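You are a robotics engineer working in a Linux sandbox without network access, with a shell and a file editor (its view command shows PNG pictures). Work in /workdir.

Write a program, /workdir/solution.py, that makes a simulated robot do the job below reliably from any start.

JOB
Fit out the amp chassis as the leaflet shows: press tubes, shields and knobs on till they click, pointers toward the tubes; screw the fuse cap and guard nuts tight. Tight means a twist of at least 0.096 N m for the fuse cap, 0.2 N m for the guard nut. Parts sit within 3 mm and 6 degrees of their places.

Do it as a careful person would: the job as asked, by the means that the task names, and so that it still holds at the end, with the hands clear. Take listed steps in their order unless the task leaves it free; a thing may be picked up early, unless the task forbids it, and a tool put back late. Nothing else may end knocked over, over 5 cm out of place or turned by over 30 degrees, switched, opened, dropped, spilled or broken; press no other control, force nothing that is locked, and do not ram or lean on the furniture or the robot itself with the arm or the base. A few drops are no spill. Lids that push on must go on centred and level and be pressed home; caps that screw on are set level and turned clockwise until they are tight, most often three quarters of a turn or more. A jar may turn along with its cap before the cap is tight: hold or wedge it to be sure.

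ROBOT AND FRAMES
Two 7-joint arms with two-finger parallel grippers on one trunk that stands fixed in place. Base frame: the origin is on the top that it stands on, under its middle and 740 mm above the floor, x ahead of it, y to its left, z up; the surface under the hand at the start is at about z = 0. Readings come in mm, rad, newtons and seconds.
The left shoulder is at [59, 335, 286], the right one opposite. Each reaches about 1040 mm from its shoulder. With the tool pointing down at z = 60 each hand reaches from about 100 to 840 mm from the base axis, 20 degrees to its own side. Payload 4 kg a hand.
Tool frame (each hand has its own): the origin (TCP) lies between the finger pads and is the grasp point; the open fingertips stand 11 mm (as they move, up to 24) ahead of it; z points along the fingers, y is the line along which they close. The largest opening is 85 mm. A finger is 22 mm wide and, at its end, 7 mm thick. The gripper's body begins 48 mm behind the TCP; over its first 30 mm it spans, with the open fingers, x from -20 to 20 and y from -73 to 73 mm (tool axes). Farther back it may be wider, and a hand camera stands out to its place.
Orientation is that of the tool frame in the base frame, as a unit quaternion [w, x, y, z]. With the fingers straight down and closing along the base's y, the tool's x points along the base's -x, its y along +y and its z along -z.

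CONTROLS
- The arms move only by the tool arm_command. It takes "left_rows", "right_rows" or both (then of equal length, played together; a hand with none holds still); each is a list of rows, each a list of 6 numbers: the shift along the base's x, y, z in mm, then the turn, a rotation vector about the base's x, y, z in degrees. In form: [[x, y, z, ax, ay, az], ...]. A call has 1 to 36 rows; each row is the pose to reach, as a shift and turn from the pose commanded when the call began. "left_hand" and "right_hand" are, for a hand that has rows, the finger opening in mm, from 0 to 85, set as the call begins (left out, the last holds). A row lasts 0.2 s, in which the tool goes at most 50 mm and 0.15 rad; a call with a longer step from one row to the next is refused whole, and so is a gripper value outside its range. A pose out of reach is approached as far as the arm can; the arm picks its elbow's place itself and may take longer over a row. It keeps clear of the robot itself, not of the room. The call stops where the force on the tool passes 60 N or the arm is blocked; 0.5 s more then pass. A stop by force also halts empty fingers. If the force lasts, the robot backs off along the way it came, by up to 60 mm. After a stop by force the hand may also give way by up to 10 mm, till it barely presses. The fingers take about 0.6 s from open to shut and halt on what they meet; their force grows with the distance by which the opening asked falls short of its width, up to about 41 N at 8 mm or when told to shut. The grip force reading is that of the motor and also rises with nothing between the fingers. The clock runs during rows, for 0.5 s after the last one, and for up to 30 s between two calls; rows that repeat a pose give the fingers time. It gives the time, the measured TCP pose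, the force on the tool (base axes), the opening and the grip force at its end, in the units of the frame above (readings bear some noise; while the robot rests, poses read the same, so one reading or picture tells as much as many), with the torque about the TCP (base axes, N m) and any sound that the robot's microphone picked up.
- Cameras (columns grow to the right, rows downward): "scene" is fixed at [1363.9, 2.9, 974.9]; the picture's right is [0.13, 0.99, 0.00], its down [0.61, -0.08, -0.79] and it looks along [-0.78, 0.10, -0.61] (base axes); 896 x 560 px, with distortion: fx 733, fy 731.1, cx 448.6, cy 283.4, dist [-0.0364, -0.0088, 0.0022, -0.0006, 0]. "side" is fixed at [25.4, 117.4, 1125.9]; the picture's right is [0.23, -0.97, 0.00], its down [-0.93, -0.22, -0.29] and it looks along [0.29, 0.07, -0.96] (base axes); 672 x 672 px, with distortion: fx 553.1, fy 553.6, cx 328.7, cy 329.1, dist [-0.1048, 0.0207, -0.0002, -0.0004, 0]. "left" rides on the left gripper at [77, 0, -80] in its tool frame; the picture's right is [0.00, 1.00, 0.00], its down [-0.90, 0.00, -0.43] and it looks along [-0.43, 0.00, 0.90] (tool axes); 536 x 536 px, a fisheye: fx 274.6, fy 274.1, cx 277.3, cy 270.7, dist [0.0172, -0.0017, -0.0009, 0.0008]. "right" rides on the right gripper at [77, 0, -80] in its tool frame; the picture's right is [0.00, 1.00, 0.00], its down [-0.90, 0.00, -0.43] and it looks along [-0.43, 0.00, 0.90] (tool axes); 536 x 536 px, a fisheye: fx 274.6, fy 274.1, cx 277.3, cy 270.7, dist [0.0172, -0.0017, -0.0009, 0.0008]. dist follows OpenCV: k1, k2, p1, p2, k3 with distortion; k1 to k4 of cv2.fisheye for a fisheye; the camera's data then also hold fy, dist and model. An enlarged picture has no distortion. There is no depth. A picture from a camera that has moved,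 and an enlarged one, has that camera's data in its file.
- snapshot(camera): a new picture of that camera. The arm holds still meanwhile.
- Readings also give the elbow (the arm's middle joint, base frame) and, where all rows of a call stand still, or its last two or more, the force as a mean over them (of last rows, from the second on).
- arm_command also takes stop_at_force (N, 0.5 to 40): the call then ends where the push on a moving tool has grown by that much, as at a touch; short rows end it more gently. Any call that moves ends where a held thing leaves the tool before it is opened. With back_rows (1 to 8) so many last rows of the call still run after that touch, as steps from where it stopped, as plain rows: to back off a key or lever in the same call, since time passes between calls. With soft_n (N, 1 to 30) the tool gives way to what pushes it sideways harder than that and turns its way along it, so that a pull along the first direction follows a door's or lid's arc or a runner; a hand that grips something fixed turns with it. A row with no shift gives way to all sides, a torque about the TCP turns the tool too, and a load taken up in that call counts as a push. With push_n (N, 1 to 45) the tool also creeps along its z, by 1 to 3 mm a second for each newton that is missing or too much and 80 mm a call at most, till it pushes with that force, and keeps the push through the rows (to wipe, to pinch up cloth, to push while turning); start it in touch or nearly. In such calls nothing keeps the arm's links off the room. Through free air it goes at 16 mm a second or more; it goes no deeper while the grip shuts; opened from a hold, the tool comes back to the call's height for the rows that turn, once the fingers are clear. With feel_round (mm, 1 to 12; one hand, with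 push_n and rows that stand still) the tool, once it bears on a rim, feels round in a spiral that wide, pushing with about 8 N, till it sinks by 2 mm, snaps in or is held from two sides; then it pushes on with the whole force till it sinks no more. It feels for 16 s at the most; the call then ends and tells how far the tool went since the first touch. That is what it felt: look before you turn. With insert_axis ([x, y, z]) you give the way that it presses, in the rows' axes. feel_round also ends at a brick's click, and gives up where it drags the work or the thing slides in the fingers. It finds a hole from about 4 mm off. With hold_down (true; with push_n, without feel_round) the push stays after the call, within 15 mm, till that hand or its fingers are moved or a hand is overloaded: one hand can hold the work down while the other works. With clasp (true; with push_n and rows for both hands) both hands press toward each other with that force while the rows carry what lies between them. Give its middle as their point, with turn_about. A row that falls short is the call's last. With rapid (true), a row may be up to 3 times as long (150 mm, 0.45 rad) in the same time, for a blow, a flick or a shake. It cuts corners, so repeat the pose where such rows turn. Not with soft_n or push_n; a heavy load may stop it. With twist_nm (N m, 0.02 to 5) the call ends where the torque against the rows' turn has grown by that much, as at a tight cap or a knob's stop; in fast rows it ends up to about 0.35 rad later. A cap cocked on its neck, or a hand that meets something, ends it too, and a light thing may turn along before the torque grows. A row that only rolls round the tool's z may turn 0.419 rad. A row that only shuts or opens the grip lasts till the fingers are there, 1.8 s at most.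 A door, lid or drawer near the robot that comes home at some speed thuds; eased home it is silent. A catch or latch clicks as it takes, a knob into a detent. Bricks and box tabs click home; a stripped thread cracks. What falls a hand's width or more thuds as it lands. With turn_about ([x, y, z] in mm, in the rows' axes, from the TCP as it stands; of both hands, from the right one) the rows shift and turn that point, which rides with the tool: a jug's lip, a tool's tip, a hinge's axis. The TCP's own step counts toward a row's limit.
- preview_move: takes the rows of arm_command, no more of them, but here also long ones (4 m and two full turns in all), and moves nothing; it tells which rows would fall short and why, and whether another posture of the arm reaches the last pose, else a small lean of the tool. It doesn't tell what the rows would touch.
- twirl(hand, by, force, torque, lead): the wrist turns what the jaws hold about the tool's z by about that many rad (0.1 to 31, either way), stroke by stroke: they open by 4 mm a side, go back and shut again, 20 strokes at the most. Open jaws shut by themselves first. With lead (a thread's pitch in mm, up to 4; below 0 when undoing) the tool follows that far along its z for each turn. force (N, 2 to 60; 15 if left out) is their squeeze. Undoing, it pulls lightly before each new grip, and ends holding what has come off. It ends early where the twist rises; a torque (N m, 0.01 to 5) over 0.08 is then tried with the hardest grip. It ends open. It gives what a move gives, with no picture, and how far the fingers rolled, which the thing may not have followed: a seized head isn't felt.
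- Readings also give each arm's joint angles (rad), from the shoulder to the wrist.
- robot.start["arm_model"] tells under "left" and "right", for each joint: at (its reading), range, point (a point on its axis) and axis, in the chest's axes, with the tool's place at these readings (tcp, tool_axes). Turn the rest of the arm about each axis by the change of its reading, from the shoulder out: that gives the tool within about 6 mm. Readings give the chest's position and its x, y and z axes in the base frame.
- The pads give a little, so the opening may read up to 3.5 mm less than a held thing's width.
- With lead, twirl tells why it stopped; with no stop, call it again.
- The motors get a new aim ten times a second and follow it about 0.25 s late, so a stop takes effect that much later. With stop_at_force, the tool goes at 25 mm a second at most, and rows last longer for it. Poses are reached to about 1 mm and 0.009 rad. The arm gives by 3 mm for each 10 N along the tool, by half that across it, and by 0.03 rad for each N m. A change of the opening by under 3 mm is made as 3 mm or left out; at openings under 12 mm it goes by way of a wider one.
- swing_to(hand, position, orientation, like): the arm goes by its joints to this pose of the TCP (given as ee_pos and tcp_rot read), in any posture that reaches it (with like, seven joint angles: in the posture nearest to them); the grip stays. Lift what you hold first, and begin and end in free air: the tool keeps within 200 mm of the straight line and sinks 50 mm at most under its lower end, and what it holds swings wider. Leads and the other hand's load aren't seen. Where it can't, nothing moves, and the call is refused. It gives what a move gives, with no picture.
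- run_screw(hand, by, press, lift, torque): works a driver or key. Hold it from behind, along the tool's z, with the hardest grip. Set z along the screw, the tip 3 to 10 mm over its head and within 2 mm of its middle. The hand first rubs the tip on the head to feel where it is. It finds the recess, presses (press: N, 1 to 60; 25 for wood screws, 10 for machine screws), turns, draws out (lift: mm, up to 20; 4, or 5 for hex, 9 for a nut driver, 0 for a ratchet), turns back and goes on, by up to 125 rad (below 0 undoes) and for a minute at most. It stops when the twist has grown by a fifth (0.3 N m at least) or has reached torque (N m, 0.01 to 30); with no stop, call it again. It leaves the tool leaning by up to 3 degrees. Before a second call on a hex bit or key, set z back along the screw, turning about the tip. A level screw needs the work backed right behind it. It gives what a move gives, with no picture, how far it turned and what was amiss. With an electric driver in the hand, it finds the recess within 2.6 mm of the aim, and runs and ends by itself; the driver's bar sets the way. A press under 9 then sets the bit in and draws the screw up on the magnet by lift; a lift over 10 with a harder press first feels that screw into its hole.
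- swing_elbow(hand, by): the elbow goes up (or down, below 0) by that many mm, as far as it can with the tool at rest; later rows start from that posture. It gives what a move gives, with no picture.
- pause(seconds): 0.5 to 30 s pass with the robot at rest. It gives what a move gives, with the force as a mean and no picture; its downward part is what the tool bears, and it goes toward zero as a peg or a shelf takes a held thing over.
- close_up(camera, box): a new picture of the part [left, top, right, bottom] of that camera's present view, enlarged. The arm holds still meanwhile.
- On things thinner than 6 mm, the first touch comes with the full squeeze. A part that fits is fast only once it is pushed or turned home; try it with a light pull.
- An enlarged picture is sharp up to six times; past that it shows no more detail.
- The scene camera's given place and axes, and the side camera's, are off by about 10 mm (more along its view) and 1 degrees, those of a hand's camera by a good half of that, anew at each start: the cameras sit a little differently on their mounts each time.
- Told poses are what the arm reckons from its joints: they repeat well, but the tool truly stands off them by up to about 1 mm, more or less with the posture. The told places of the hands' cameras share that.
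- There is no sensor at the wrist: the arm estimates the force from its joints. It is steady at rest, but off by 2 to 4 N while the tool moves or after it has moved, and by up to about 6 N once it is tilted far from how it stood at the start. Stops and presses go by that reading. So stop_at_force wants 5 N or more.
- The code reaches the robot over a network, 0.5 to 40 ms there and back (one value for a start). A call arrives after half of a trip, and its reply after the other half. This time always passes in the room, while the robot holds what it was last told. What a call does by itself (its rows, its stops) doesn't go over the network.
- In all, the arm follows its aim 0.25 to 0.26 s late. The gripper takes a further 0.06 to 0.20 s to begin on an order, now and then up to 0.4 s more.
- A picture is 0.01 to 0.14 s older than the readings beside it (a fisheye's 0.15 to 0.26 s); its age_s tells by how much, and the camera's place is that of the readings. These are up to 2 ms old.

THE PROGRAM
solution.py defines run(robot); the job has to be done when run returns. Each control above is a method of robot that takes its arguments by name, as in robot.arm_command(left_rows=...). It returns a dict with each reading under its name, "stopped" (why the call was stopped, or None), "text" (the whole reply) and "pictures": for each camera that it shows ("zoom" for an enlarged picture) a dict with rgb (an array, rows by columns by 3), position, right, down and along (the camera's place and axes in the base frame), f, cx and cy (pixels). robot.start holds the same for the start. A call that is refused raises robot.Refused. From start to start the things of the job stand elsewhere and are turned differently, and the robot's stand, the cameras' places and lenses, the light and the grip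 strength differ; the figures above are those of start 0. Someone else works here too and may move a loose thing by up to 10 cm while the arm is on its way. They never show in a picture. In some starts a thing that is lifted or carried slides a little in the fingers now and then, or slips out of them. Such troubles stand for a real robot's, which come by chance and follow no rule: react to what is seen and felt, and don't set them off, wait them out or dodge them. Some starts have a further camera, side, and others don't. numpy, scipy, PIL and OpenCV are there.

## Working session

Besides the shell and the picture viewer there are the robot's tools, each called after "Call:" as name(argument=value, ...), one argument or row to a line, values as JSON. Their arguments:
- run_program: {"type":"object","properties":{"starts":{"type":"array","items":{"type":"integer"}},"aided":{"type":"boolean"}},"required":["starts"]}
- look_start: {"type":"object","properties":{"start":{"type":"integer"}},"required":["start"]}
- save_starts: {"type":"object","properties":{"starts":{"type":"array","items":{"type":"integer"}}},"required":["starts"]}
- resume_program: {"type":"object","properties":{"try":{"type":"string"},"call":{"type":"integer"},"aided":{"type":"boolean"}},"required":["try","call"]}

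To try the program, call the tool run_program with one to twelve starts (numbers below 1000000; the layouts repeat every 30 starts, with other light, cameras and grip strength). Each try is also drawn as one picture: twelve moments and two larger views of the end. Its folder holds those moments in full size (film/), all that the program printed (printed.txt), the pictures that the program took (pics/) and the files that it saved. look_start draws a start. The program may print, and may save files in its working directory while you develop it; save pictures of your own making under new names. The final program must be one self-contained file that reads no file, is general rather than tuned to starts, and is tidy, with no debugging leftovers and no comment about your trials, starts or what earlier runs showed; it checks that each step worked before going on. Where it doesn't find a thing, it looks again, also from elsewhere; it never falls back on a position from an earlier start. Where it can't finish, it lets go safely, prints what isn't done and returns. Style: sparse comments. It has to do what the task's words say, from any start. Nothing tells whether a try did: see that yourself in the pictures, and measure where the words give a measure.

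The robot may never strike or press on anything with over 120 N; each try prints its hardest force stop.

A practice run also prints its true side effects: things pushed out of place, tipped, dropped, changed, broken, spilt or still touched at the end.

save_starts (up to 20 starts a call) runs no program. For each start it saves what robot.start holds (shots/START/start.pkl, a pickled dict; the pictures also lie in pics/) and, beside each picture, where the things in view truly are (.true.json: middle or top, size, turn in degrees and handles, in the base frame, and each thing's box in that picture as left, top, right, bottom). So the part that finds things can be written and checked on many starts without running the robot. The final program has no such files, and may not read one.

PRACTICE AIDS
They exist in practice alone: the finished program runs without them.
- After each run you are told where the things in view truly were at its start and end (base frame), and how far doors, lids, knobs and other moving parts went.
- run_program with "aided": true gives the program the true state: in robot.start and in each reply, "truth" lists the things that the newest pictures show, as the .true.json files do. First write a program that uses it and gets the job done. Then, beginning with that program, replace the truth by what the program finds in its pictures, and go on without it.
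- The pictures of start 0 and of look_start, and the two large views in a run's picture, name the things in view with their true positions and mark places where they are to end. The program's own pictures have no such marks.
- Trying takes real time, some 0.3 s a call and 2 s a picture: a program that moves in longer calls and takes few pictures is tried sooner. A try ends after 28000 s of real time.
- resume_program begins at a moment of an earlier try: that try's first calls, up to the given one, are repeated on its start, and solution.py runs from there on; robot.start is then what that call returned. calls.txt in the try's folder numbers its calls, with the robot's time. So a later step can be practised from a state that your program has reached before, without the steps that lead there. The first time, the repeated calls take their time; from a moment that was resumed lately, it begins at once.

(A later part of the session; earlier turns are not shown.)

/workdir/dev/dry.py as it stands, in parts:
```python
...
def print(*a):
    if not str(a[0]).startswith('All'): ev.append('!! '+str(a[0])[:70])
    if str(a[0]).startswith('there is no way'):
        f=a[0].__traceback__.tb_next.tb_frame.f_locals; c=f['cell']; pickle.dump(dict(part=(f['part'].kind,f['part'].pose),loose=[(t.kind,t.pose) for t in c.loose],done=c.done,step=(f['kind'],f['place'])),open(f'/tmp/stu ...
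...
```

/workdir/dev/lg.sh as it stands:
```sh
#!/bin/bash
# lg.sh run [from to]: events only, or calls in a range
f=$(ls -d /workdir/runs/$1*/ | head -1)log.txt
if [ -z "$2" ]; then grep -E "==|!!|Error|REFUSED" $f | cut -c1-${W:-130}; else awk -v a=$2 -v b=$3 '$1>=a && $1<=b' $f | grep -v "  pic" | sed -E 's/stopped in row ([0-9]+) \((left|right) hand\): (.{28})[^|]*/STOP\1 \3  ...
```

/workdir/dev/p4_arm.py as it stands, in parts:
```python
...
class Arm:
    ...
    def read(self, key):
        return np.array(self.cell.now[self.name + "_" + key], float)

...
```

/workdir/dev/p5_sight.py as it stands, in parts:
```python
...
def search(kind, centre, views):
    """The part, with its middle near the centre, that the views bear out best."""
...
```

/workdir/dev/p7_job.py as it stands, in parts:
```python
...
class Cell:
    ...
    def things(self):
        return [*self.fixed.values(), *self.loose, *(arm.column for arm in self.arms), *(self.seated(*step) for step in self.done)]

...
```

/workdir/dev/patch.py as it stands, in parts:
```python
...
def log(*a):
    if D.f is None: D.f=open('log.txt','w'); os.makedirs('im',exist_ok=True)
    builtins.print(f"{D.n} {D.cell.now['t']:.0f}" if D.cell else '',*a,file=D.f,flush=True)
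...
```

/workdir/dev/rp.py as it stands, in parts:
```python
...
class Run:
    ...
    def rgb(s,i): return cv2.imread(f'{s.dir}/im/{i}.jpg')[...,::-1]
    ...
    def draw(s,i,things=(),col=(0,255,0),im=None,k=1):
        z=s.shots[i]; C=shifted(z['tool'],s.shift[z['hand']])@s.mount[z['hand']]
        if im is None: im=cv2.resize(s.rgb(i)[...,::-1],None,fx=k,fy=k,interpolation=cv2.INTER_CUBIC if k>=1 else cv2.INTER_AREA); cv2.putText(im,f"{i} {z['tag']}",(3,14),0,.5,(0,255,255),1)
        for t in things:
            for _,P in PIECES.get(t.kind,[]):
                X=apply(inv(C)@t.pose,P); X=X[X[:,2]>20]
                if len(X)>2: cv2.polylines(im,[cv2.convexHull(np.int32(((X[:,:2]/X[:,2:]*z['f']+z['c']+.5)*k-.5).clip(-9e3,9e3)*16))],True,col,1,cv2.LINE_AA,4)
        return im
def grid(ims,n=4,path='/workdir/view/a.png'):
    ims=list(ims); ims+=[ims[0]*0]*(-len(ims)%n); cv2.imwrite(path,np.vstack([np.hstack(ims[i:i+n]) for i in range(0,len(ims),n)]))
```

View /workdir/view/a.png

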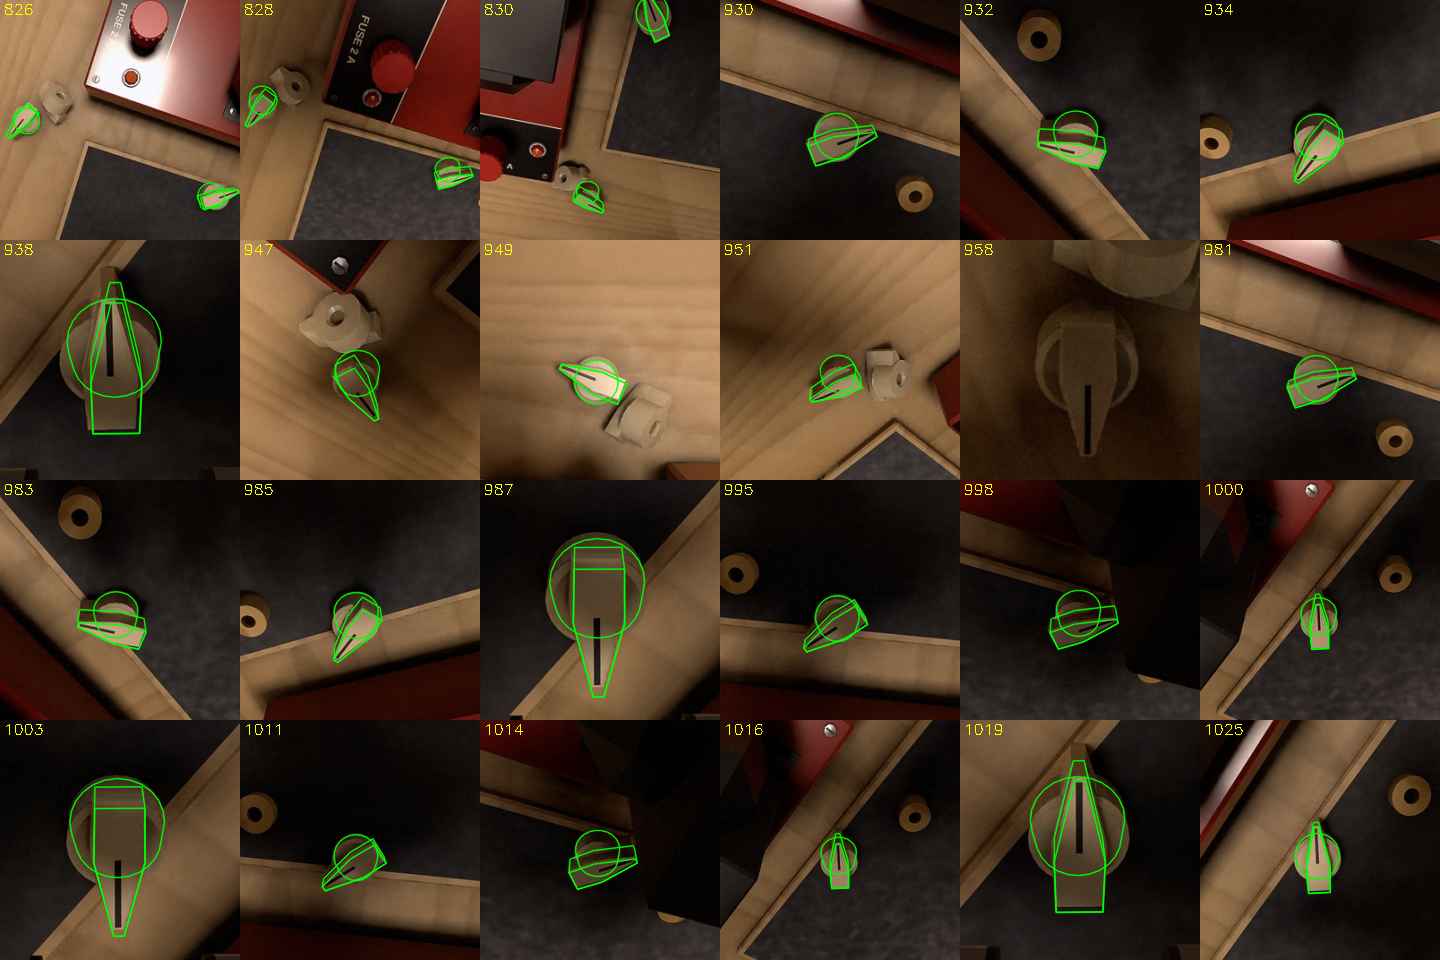

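```bash
cd /workdir; cat > dev/ins.py <<'E'
import re,sys,glob,collections,numpy as np
np.set_printoptions(precision=1,suppress=True,linewidth=200)
S=collections.defaultdict(list); F=collections.Counter(); T=collections.Counter(); E=collections.defaultdict(list)
for d in sorted(sum((glob.glob(f'/workdir/runs/{a}*') for a in sys.argv[1:]),[])):
    L=open(d+'/log.txt').read().split('\n')
    for i,l in enumerate(L):
        if '== install' in l: kind=l.split('install ')[1].split(' (')[0]
        if 'TEXT' in l: F[kind]+=1
        if '== top' in l: T[kind]+=1
        if 'insert sink' in l and not any(k in L[i+1] for k in('insert','TEXT')):
            m=re.search(r'\| \[(.*?)\] t\S+(?: err\[(.*?)\])?',l)
            if m: S[kind].append(float(m[1].split()[2])); m[2] and E[kind].append(np.array(m[2].split(),float))
for k,v in S.items(): print(k,len(v),'felt',F[k],'top',T[k],'z',np.percentile(v,[0,10,50,90,100]),'err mean',np.mean(E[k],0),'sd',np.std(E[k],0))
E
python3 dev/ins.py 017 018; cat dev/dry.py; cat dev/sub.py
```

```text
power tube 22 felt 7 top 1 z [101.7 102.7 103.5 104.4 105.7] err mean [0.4 0.3 0. ] sd [1.  1.1 0.6]
rectifier 13 felt 1 top 0 z [105.7 106.4 108.2 108.4 109.8] err mean [ 0.  -0.2 -0.2] sd [0.9 1.  1. ]
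guard 13 felt 0 top 0 z [110.4 111.1 112.2 113.  116.3] err mean [0.4 0.3 0.3] sd [0.6 0.8 1.3]
guard nut 26 felt 0 top 0 z [65.8 68.8 69.6 70.9 71.7] err mean [ 0.1 -0.   0.1] sd [0.6 0.7 1.1]
preamp tube 24 felt 8 top 3 z [84.3 85.4 86.5 87.6 90.6] err mean [0.6 0.4 0.3] sd [1.2 1.4 1.4]
shield 17 felt 8 top 10 z [86.2 86.5 87.  87.8 88.3] err mean [-0.1  0.   0. ] sd [0.9 0.9 0.6]
fuse 6 felt 0 top 0 z [70.2 70.3 70.9 73.7 75.5] err mean [ 0.3 -0.1 -0.2] sd [0.6 0.7 0.5]
fuse cap 6 felt 0 top 0 z [83.  83.5 84.2 84.7 84.9] err mean [ 0.5 -0.3  0.1] sd [0.7 0.8 0.6]
knob 13 felt 2 top 3 z [69.7 69.9 70.  70.2 70.5] err mean [0.8 0.  0. ] sd [1.1 0.1 0.1]
# plan-level dry run on the labelled layouts: dry.py layouts...
import os,sys,glob,pickle,time,traceback; os.environ['OPENBLAS_NUM_THREADS']='1'; sys.path.insert(0,'/workdir/dev')
for _p in ('p1_core','p2_cam','p3_world','p5_sight','p4_arm','p6_plan','p7_job','fake'): exec(compile(open(f'/workdir/dev/{_p}.py').read(),_p,'exec'))
np.set_printoptions(precision=0,suppress=True,linewidth=170)
SC=pickle.load(open('/workdir/dev/scenes.pkl','rb')); RUNS=sorted(SC,key=lambda d:int(d.split('start')[1])%30); V=os.environ.get('V')
class FakeView:
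    def __init__(s,rgb,f,c,tool,mount,*a): s.tool=tool; s.eye=(tool@mount)[:3,3]
    def suited(s,k): return s
View=FakeView
def fit(t,*a,**k): t.sureness=1; return t
def survey(c):
    for t in L:
        if t['kind'] not in PARTS: c.fixed[t['kind']]=Thing(t['kind'],t['pose'])
        elif t['span'][0]==0:
            T=t['pose'] if t['pose'] is not None else axis_frame(t['c'],turn((0,1,0),t['tilt'])@UP)@frame((0,0,-Thing(t['kind'],np.eye(4)).high[2]/2))
            c.loose.append(fit(Thing(t['kind'],T)))
    del c.fixed['unseen']
Cell.survey=survey; Cell.take_in=lambda *a:None
_grip=Arm.grip
def grip(s,w):
    _grip(s,w)
    if sys._getframe(1).f_code.co_name=='pick' and w<sys._getframe(1).f_locals['hold'].width: s.cell.now[s.name+'_width']=s.cell.robot.now[s.name+'_width']=w+10
Arm.grip=grip
_through=Arm.through
def through(s,p,width=None,**k):
    r=_through(s,p,width,**k)
    if width and sys._getframe(1).f_code.co_name=='roll' and width<20: s.cell.now[s.name+'_width']=s.cell.robot.now[s.name+'_width']=width+10
    return r
Arm.through=through
def press(s,most): s.cell.clicked=True
Arm.press=press
def sink(s,T): s.line(lifted(T,4)); return 3
Arm.sink=sink
TIGHT=-1
def wrapped(name,f):
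    g=globals()[name]
    def w(*a,**k): t0=time.process_time(); f(*a,**k); return g(*a,**k)
    globals()[name]=w
ev=[]
_bp=best_push
def best_push(a,p,t,y=()):
    r=_bp(a,p,t,y)
    if r: ev.append(f'{"ROLL" if r[4] else "PUSH"}{"!"*bool(y)} {p.kind} {norm(r[3]):.0f}')
    return r
wrapped('put_down',lambda arm,g:ev.append(f'PUT {arm.held.kind} t{angle(arm.held.axis,UP):.0f}>{angle(g.poses[0,:3,2],UP):.0f}'+(f' {arm.held.middle} > {g.poses[0][:3,3]}' if V else '')))
if V: wrapped('pick',lambda c,p:ev.append(f'\n {p.part.kind} {p.arm.name} s{p.grasp.hold.slant} w{p.grasp.hold.width} c{p.cost:.1f}'))
_route=Arm.route
def route(s,goal):
    w=_route(s,goal)
    if w is None and V:
        T=s.obstacles(); ev.append(f"noroute {s.name} {sys._getframe(2).f_code.co_name} {s.pose[:3,3]}>{s.kin.forward(goal)[0][7]} dq{np.degrees(goal-s.q)}"+' '.join(f"{t.kind}{g}" for t in T if (g:=s.gap(np.array([s.q,goal]),[t])).min()<12))
    return w
Arm.route=route
_print=print
def print(*a):
    if not str(a[0]).startswith('All'): ev.append('!! '+str(a[0])[:70])
    if str(a[0]).startswith('there is no way'):
        f=a[0].__traceback__.tb_next.tb_frame.f_locals; c=f['cell']; pickle.dump(dict(part=(f['part'].kind,f['part'].pose),loose=[(t.kind,t.pose) for t in c.loose],done=c.done,step=(f['kind'],f['place'])),open(f'/tmp/stuck{n}.pkl','wb')); raise KeyError('stuck')
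for n in map(int,sys.argv[1:]):
    L=SC[RUNS[n]]; r=Fake(n); t0=time.process_time(); ev.clear()
    try: run(r)
    except KeyError: pass
    except Exception: ev.append(traceback.format_exc()[-700:])
    _print(n,f"robot {r.now['t']:.0f} cpu {time.process_time()-t0:.0f}",'; '.join(k+(f' x{m}' if (m:=len(list(g)))>1 else '') for k,g in itertools.groupby(ev)),flush=True)

def restore(n):
    global L
    L=SC[RUNS[n]]; c=Cell(Fake(n)); c.survey(); S=pickle.load(open(f'/tmp/stuck{n}.pkl','rb')); c.loose=[fit(Thing(*t)) for t in S['loose']]; c.done=S['done']; part=min(c.loose,key=lambda t:norm(t.pose-S['part'][1]).sum())
    kind,place=S['step']; seat=SEATS[kind]; home=c.seated(kind,place)
    return c,part,Goal(home.pose@symmetries(kind),seat.over-seat.home,seat.slant)
def topview(c,part,R=220,s=1.5):
    g=np.arange(-R,R,1/s); P=np.dstack([*np.meshgrid(g,g,indexing='ij'),np.zeros((len(g),len(g)))])*-1+part.middle*(1,1,0); im=np.zeros(P.shape,'u1')
    for z in (2,6,12,20,28,40,52,70,100,140,200):
        for t in c.things: im[t.distance(P+z*UP,1)<0]=(0,0,255) if t is part else (0,200,255) if t in c.loose else [60+min(z*2,190)]*3
    e=-(apply(part.pose,(0,0,part.high[2]))-part.middle)[:2]*s+R*s; cv2.circle(im,(int(e[1]),int(e[0])),3,(255,255,255),-1)
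    return im
def sub(p,a,b):
    p='/workdir/dev/'+p+'.py' if '/' not in p else p
    s=open(p).read(); assert s.count(a)==1,(p,a,s.count(a)); open(p,'w').write(s.replace(a,b))
def span(p,a,b,new):
    p='/workdir/dev/'+p+'.py' if '/' not in p else p
    s=open(p).read(); assert s.count(a)==1,(p,a,s.count(a)); i=s.index(a); j=s.index(b,i+1) if b else len(s); open(p,'w').write(s[:i]+new+s[j:])
```

```bash
cd /workdir; cat > dev/picks.py <<'E'
import re,sys,glob,collections
C=collections.defaultdict(collections.Counter)
for d in sorted(sum((glob.glob(f'/workdir/runs/{a}*') for a in sys.argv[1:]),[])):
    L=[l for l in open(d+'/log.txt') if '==' in l or '!!' in l]
    for i,l in enumerate(L[:-1]):
        if '== closer' in l: kind=l.split('closer ')[1].split(' [')[0]
        if '== pick' in l:
            s,w=l.split()[5:7]; s=int(s[5:]); n=L[i+1]
            C[kind,w,'ends' if s==180 else 'back' if s>62 else 'slant' if s>15 else 'top'][' '.join(n.split('!! ')[1].replace(kind,'').split()[1:4]) if '!!' in n else 'ok']+=1
        if '== push' in l and 'None' not in l: print(d[-9:],l.strip()[:130].replace('array',''),'->',next((m.split('->')[1].split('t')[0] for m in L[i+1:] if 'closer' in m),''))
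for k in sorted(C): print(*k,dict(C[k]))
E
python3 dev/picks.py 017 018_start7; W=190 dev/lg.sh 017_start6 587 590;  W=190 dev/lg.sh 017_start8 714 717
```

```text
17_start1 535 1102 == push preamp tube ('right', ([311.2, 152.7,  32.4]), ([-54.5,  13. ,  -0. ]), np.False_) ->  [421.4 382.5  10.4] 
17_start3 625 1324 == push preamp tube ('left', ([387.5, 196.1,  31.7]), ([-32.1,   7.5,   0. ]), np.False_) ->  [317.4 198.5  10.4] 
17_start6 532 1135 == push preamp tube ('left', ([288.1, 392.1,  35.2]), ([55.8, -4.5, -0. ]), np.False_) ->  [341.7 375.4  12. ] 
17_start6 550 1180 == push preamp tube ('left', ([296.3, 390.7,  35.9]), ([55.8, -4.7, -0. ]), np.False_) ->  [362.1 373.2  11.5] 
17_start6 561 1208 == push preamp tube ('left', ([315.7, 385.8,  35.4]), ([36., -1., -0.]), np.False_) ->  [381.  373.   11.7] 
17_start6 572 1240 == push preamp tube ('left', ([334.8, 387.1,  36.5]), ([21. , -1.2, -0. ]), np.False_) ->  [389.  372.8  12.9] 
17_start6 632 1373 == push preamp tube ('left', ([336.4, 386.4,  34.5]), ([55.9, -2.4, -0. ]), np.False_) ->  [402.3 371.6  12.3] 
17_start6 645 1408 == push preamp tube ('left', ([356. , 383.8,  34.8]), ([36. , -0.7, -0. ]), np.False_) ->  [323.9 141.5  10.4] 
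17_start8 696 1478 == push preamp tube ('left', ([357. , 255.2,  31.7]), ([17.8, -2.7,  0. ]), np.False_) ->  [409.5 241.5  10.4] 
fuse w6 top {'ok': 5, 'is not where': 1}
fuse cap w24.4 back {'ok': 1}
fuse cap w24.4 slant {'ok': 1}
fuse cap w24.4 top {'ok': 4}
guard w46 top {'ok': 11}
guard nut w25 slant {'ok': 1}
guard nut w25 top {'ok': 22, 'slipped out of': 2, 'fingers missed the': 1, 'is not where': 1}
knob w11.2 top {'ok': 16, 'parts are fitted.': 1, 'slipped out of': 1, 'fingers missed the': 9, 'was refused: it': 7, 'is not where': 1}
knob w32 top {'ok': 2}
power tube w29.5 slant {'ok': 10, 'is not where': 1, 'left arm stopped': 1}
power tube w29.5 top {'ok': 8, 'is not where': 1}
power tube w32.6 back {'ok': 1}
power tube w32.6 slant {'ok': 4, 'is not where': 1}
preamp tube w21 back {'ok': 5}
preamp tube w21 slant {'ok': 18, 'does not go': 1}
preamp tube w21 top {'ok': 5}
preamp tube w59.0 ends {'ok': 9, 'is not where': 13, 'slipped out of': 2, 'fingers missed the': 3}
rectifier w37.6 slant {'ok': 4}
rectifier w37.6 top {'ok': 7}
shield w31.5 back {'ok': 5}
shield w31.5 slant {'ok': 18, 'is not where': 1, 'was refused: it': 8, 'right arm stopped': 3}
shield w31.5 top {'ok': 2, 'right arm stopped': 1}
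shield w62.5 ends {'fingers missed the': 2, 'was refused: it': 10, 'is not where': 2, 'ok': 1}
587 1280 l relocate pick [392.3 377. 73.3] d [-0.2 0.3 0.2] F [-2.1 -1.5 -0.5] Mz-0.02 w73.3 
588 1284 l relocate pick [389.8 376.7 27.9] d [-0.2 -0.1 -0.3] F [-0.7 0.8 0.5] Mz0.12 w73.3 
589 1285 l pick grip [390. 376.7 30. ] d [ 0. -0.1 1.8] F [-0.8 -1.4 3.7] Mz0.16 w55.6 
590 1286 l relocate pick [390.5 376.5 46.5] d [ 0.5 -0.3 -51.7] F [ 0.1 1.3 -2.4] Mz0.17 w58.8 STOP4 the held thing left the tool | [389.4 372.6 29.4] t86.8 err[ 7.4 -1.4 19.4] dt-4.2 
590 1286 !! the preamp tube slipped out of the fingers
714 1516 l relocate pick [411.5 257.6 68.2] d [-0.1 0.4 -0.4] F [ 0.5 1.8 -0.4] Mz0.34 w73.3 
715 1519 l relocate pick [409.9 245.8 25.2] d [-0.1 0.2 0. ] F [-0.2 0.9 -0.7] Mz0.26 w73.3 
716 1521 l pick grip [409.6 246.4 28.3] d [-0.4 0.8 3.1] F [-3.1 3.1 5.4] Mz0.13 w55.8 
717 1522 l relocate pick [410.2 245.9 45.9] d [ 0.2 0.3 -49.3] F [ 0.2 0.1 -2.9] Mz0.22 w48.4 STOP5 the held thing left the tool | [409.6 241.2 28. ] t89.9 err[-4.4 -1.8 18. ] dt-1.1 
717 1522 !! the preamp tube slipped out of the fingers
```

```bash
cd /workdir; for r in "535 539" "553 556" "564 567" "648 651"; do W=150 dev/lg.sh 017_start6 $r | grep -v "==\|swing"; done; cat > /tmp/a.py <<'E'
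exec(open('/workdir/dev/rp.py').read())
R=Run('017_start6'); ims=[]
for i,z in enumerate(R.shots):
    if (527<=z['call']<=532 or 556<=z['call']<=561 ) and z['tag'] in('inspect','pick'):
        ims.append(R.draw(i,[R.things['tube tray'],R.things['cable tray']],k=400/len(R.rgb(i))))
grid(ims[:6],3)
E
python3 /tmp/a.py
```

```text
535 1145 l make_room push [289.3 412.9 75.1] d [-0.5 -0.3 0.2] F [-0.2 0.1 -2. ] Mz0.09 w0.0 
536 1149 l make_room push [287.8 392.1 35.1] d [-0.3 -0. -0.1] F [-1.2 1.6 -2.8] Mz0.15 w0.0 
537 1150 l make_room push [305. 390.6 35.5] d [-38.9 3. 0.3] F [ 0.6 1.3 -1.9] Mz0.05 w0.0 STOP6 the force on the tool change 
538 1152 l make_room push [305.4 419.1 88.3] d [ 0.2 0.3 -0.2] F [ 0.5 -0.6 -3.5] Mz-0.06 w0.0 
553 1190 l make_room push [296.7 390.6 35.6] d [ 0.4 -0.1 -0.3] F [ 0.5 1.5 -0.7] Mz0.13 w0.0 
554 1193 l make_room push [328.7 388.2 36.7] d [-23.4 2.2 0.8] F [-0.9 1. -0.4] Mz0.10 w0.0 STOP10 the force on the tool change 
555 1195 l make_room push [329.6 416.7 88.8] d [ 0.4 0.1 -0.8] F [ 0.6 -0.1 -2.1] Mz-0.03 w0.0 
564 1222 l make_room push [315. 385.9 35.5] d [-0.6 0.1 0.1] F [ 0.9 0.9 -0.2] Mz0.07 w0.0 
565 1224 l make_room push [342.3 385.1 36.1] d [-9.3 0.2 0.7] F [ 1.9 1.3 -3.1] Mz-0.17 w0.0 STOP9 the force on the tool change 
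566 1226 l make_room push [341.6 413.8 88.7] d [ 0.7 0.7 -0.5] F [-0.6 0.3 -2. ] Mz0.07 w0.0 
648 1422 l make_room push [355.3 383.8 34.6] d [-0.7 -0. -0.2] F [-1. 1.6 -0.1] Mz0.11 w0.0 
649 1424 l make_room push [390.8 383.4 36.7] d [-1.1 0.3 1.9] F [-3.6 -1. 3.9] Mz0.15 w0.0 
650 1426 l make_room push [390.5 411.5 88.5] d [0. 0.2 0.7] F [-0.6 0.4 -2.3] Mz0.06 w0.0 
```

View /workdir/view/a.png

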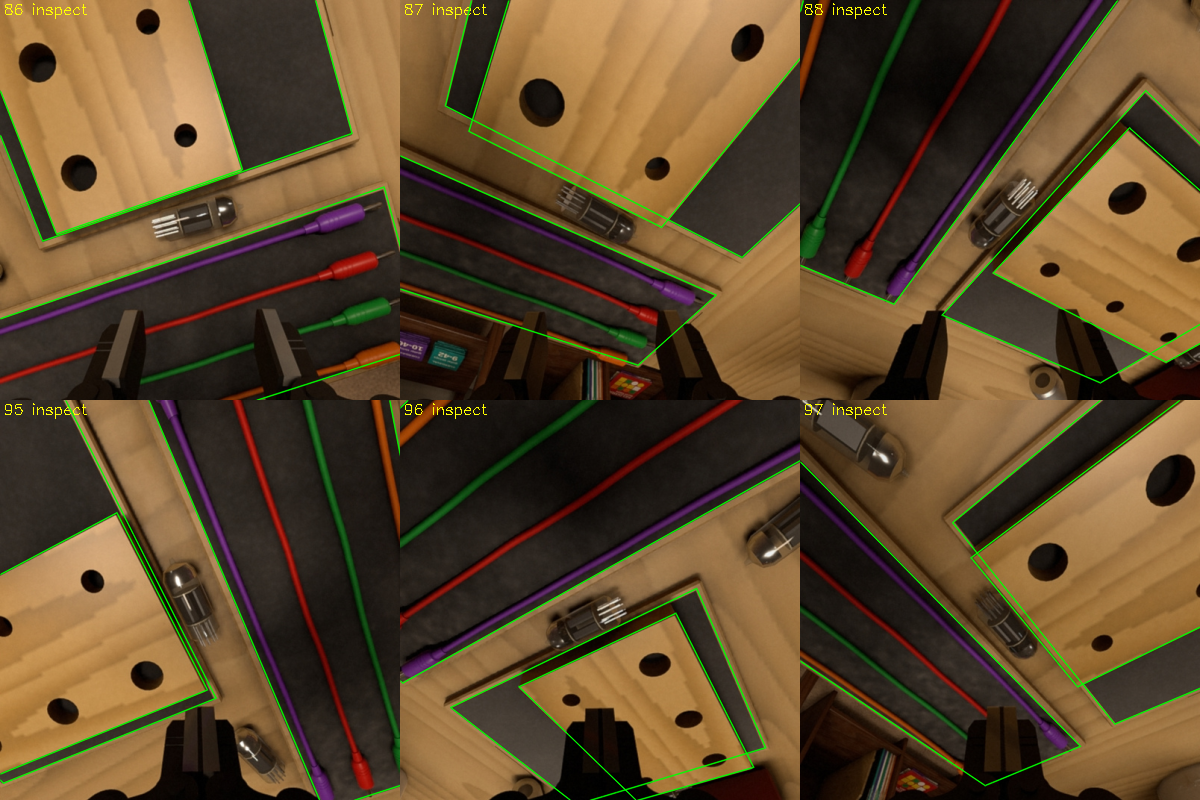

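```bash
cd /workdir; wc dev/p*.py
```

```text
  184   873  6228 dev/p1_core.py
    6    20   211 dev/p2_cam.py
  171  1419  9237 dev/p3_world.py
  264  1573 13114 dev/p4_arm.py
  284  2133 15694 dev/p5_sight.py
  232  2068 13670 dev/p6_plan.py
  387  1959 16792 dev/p7_job.py
   64   258  4004 dev/pack.py
   71   338  5630 dev/patch.py
   11    89   807 dev/picks.py
 1674 10730 85387 total
```

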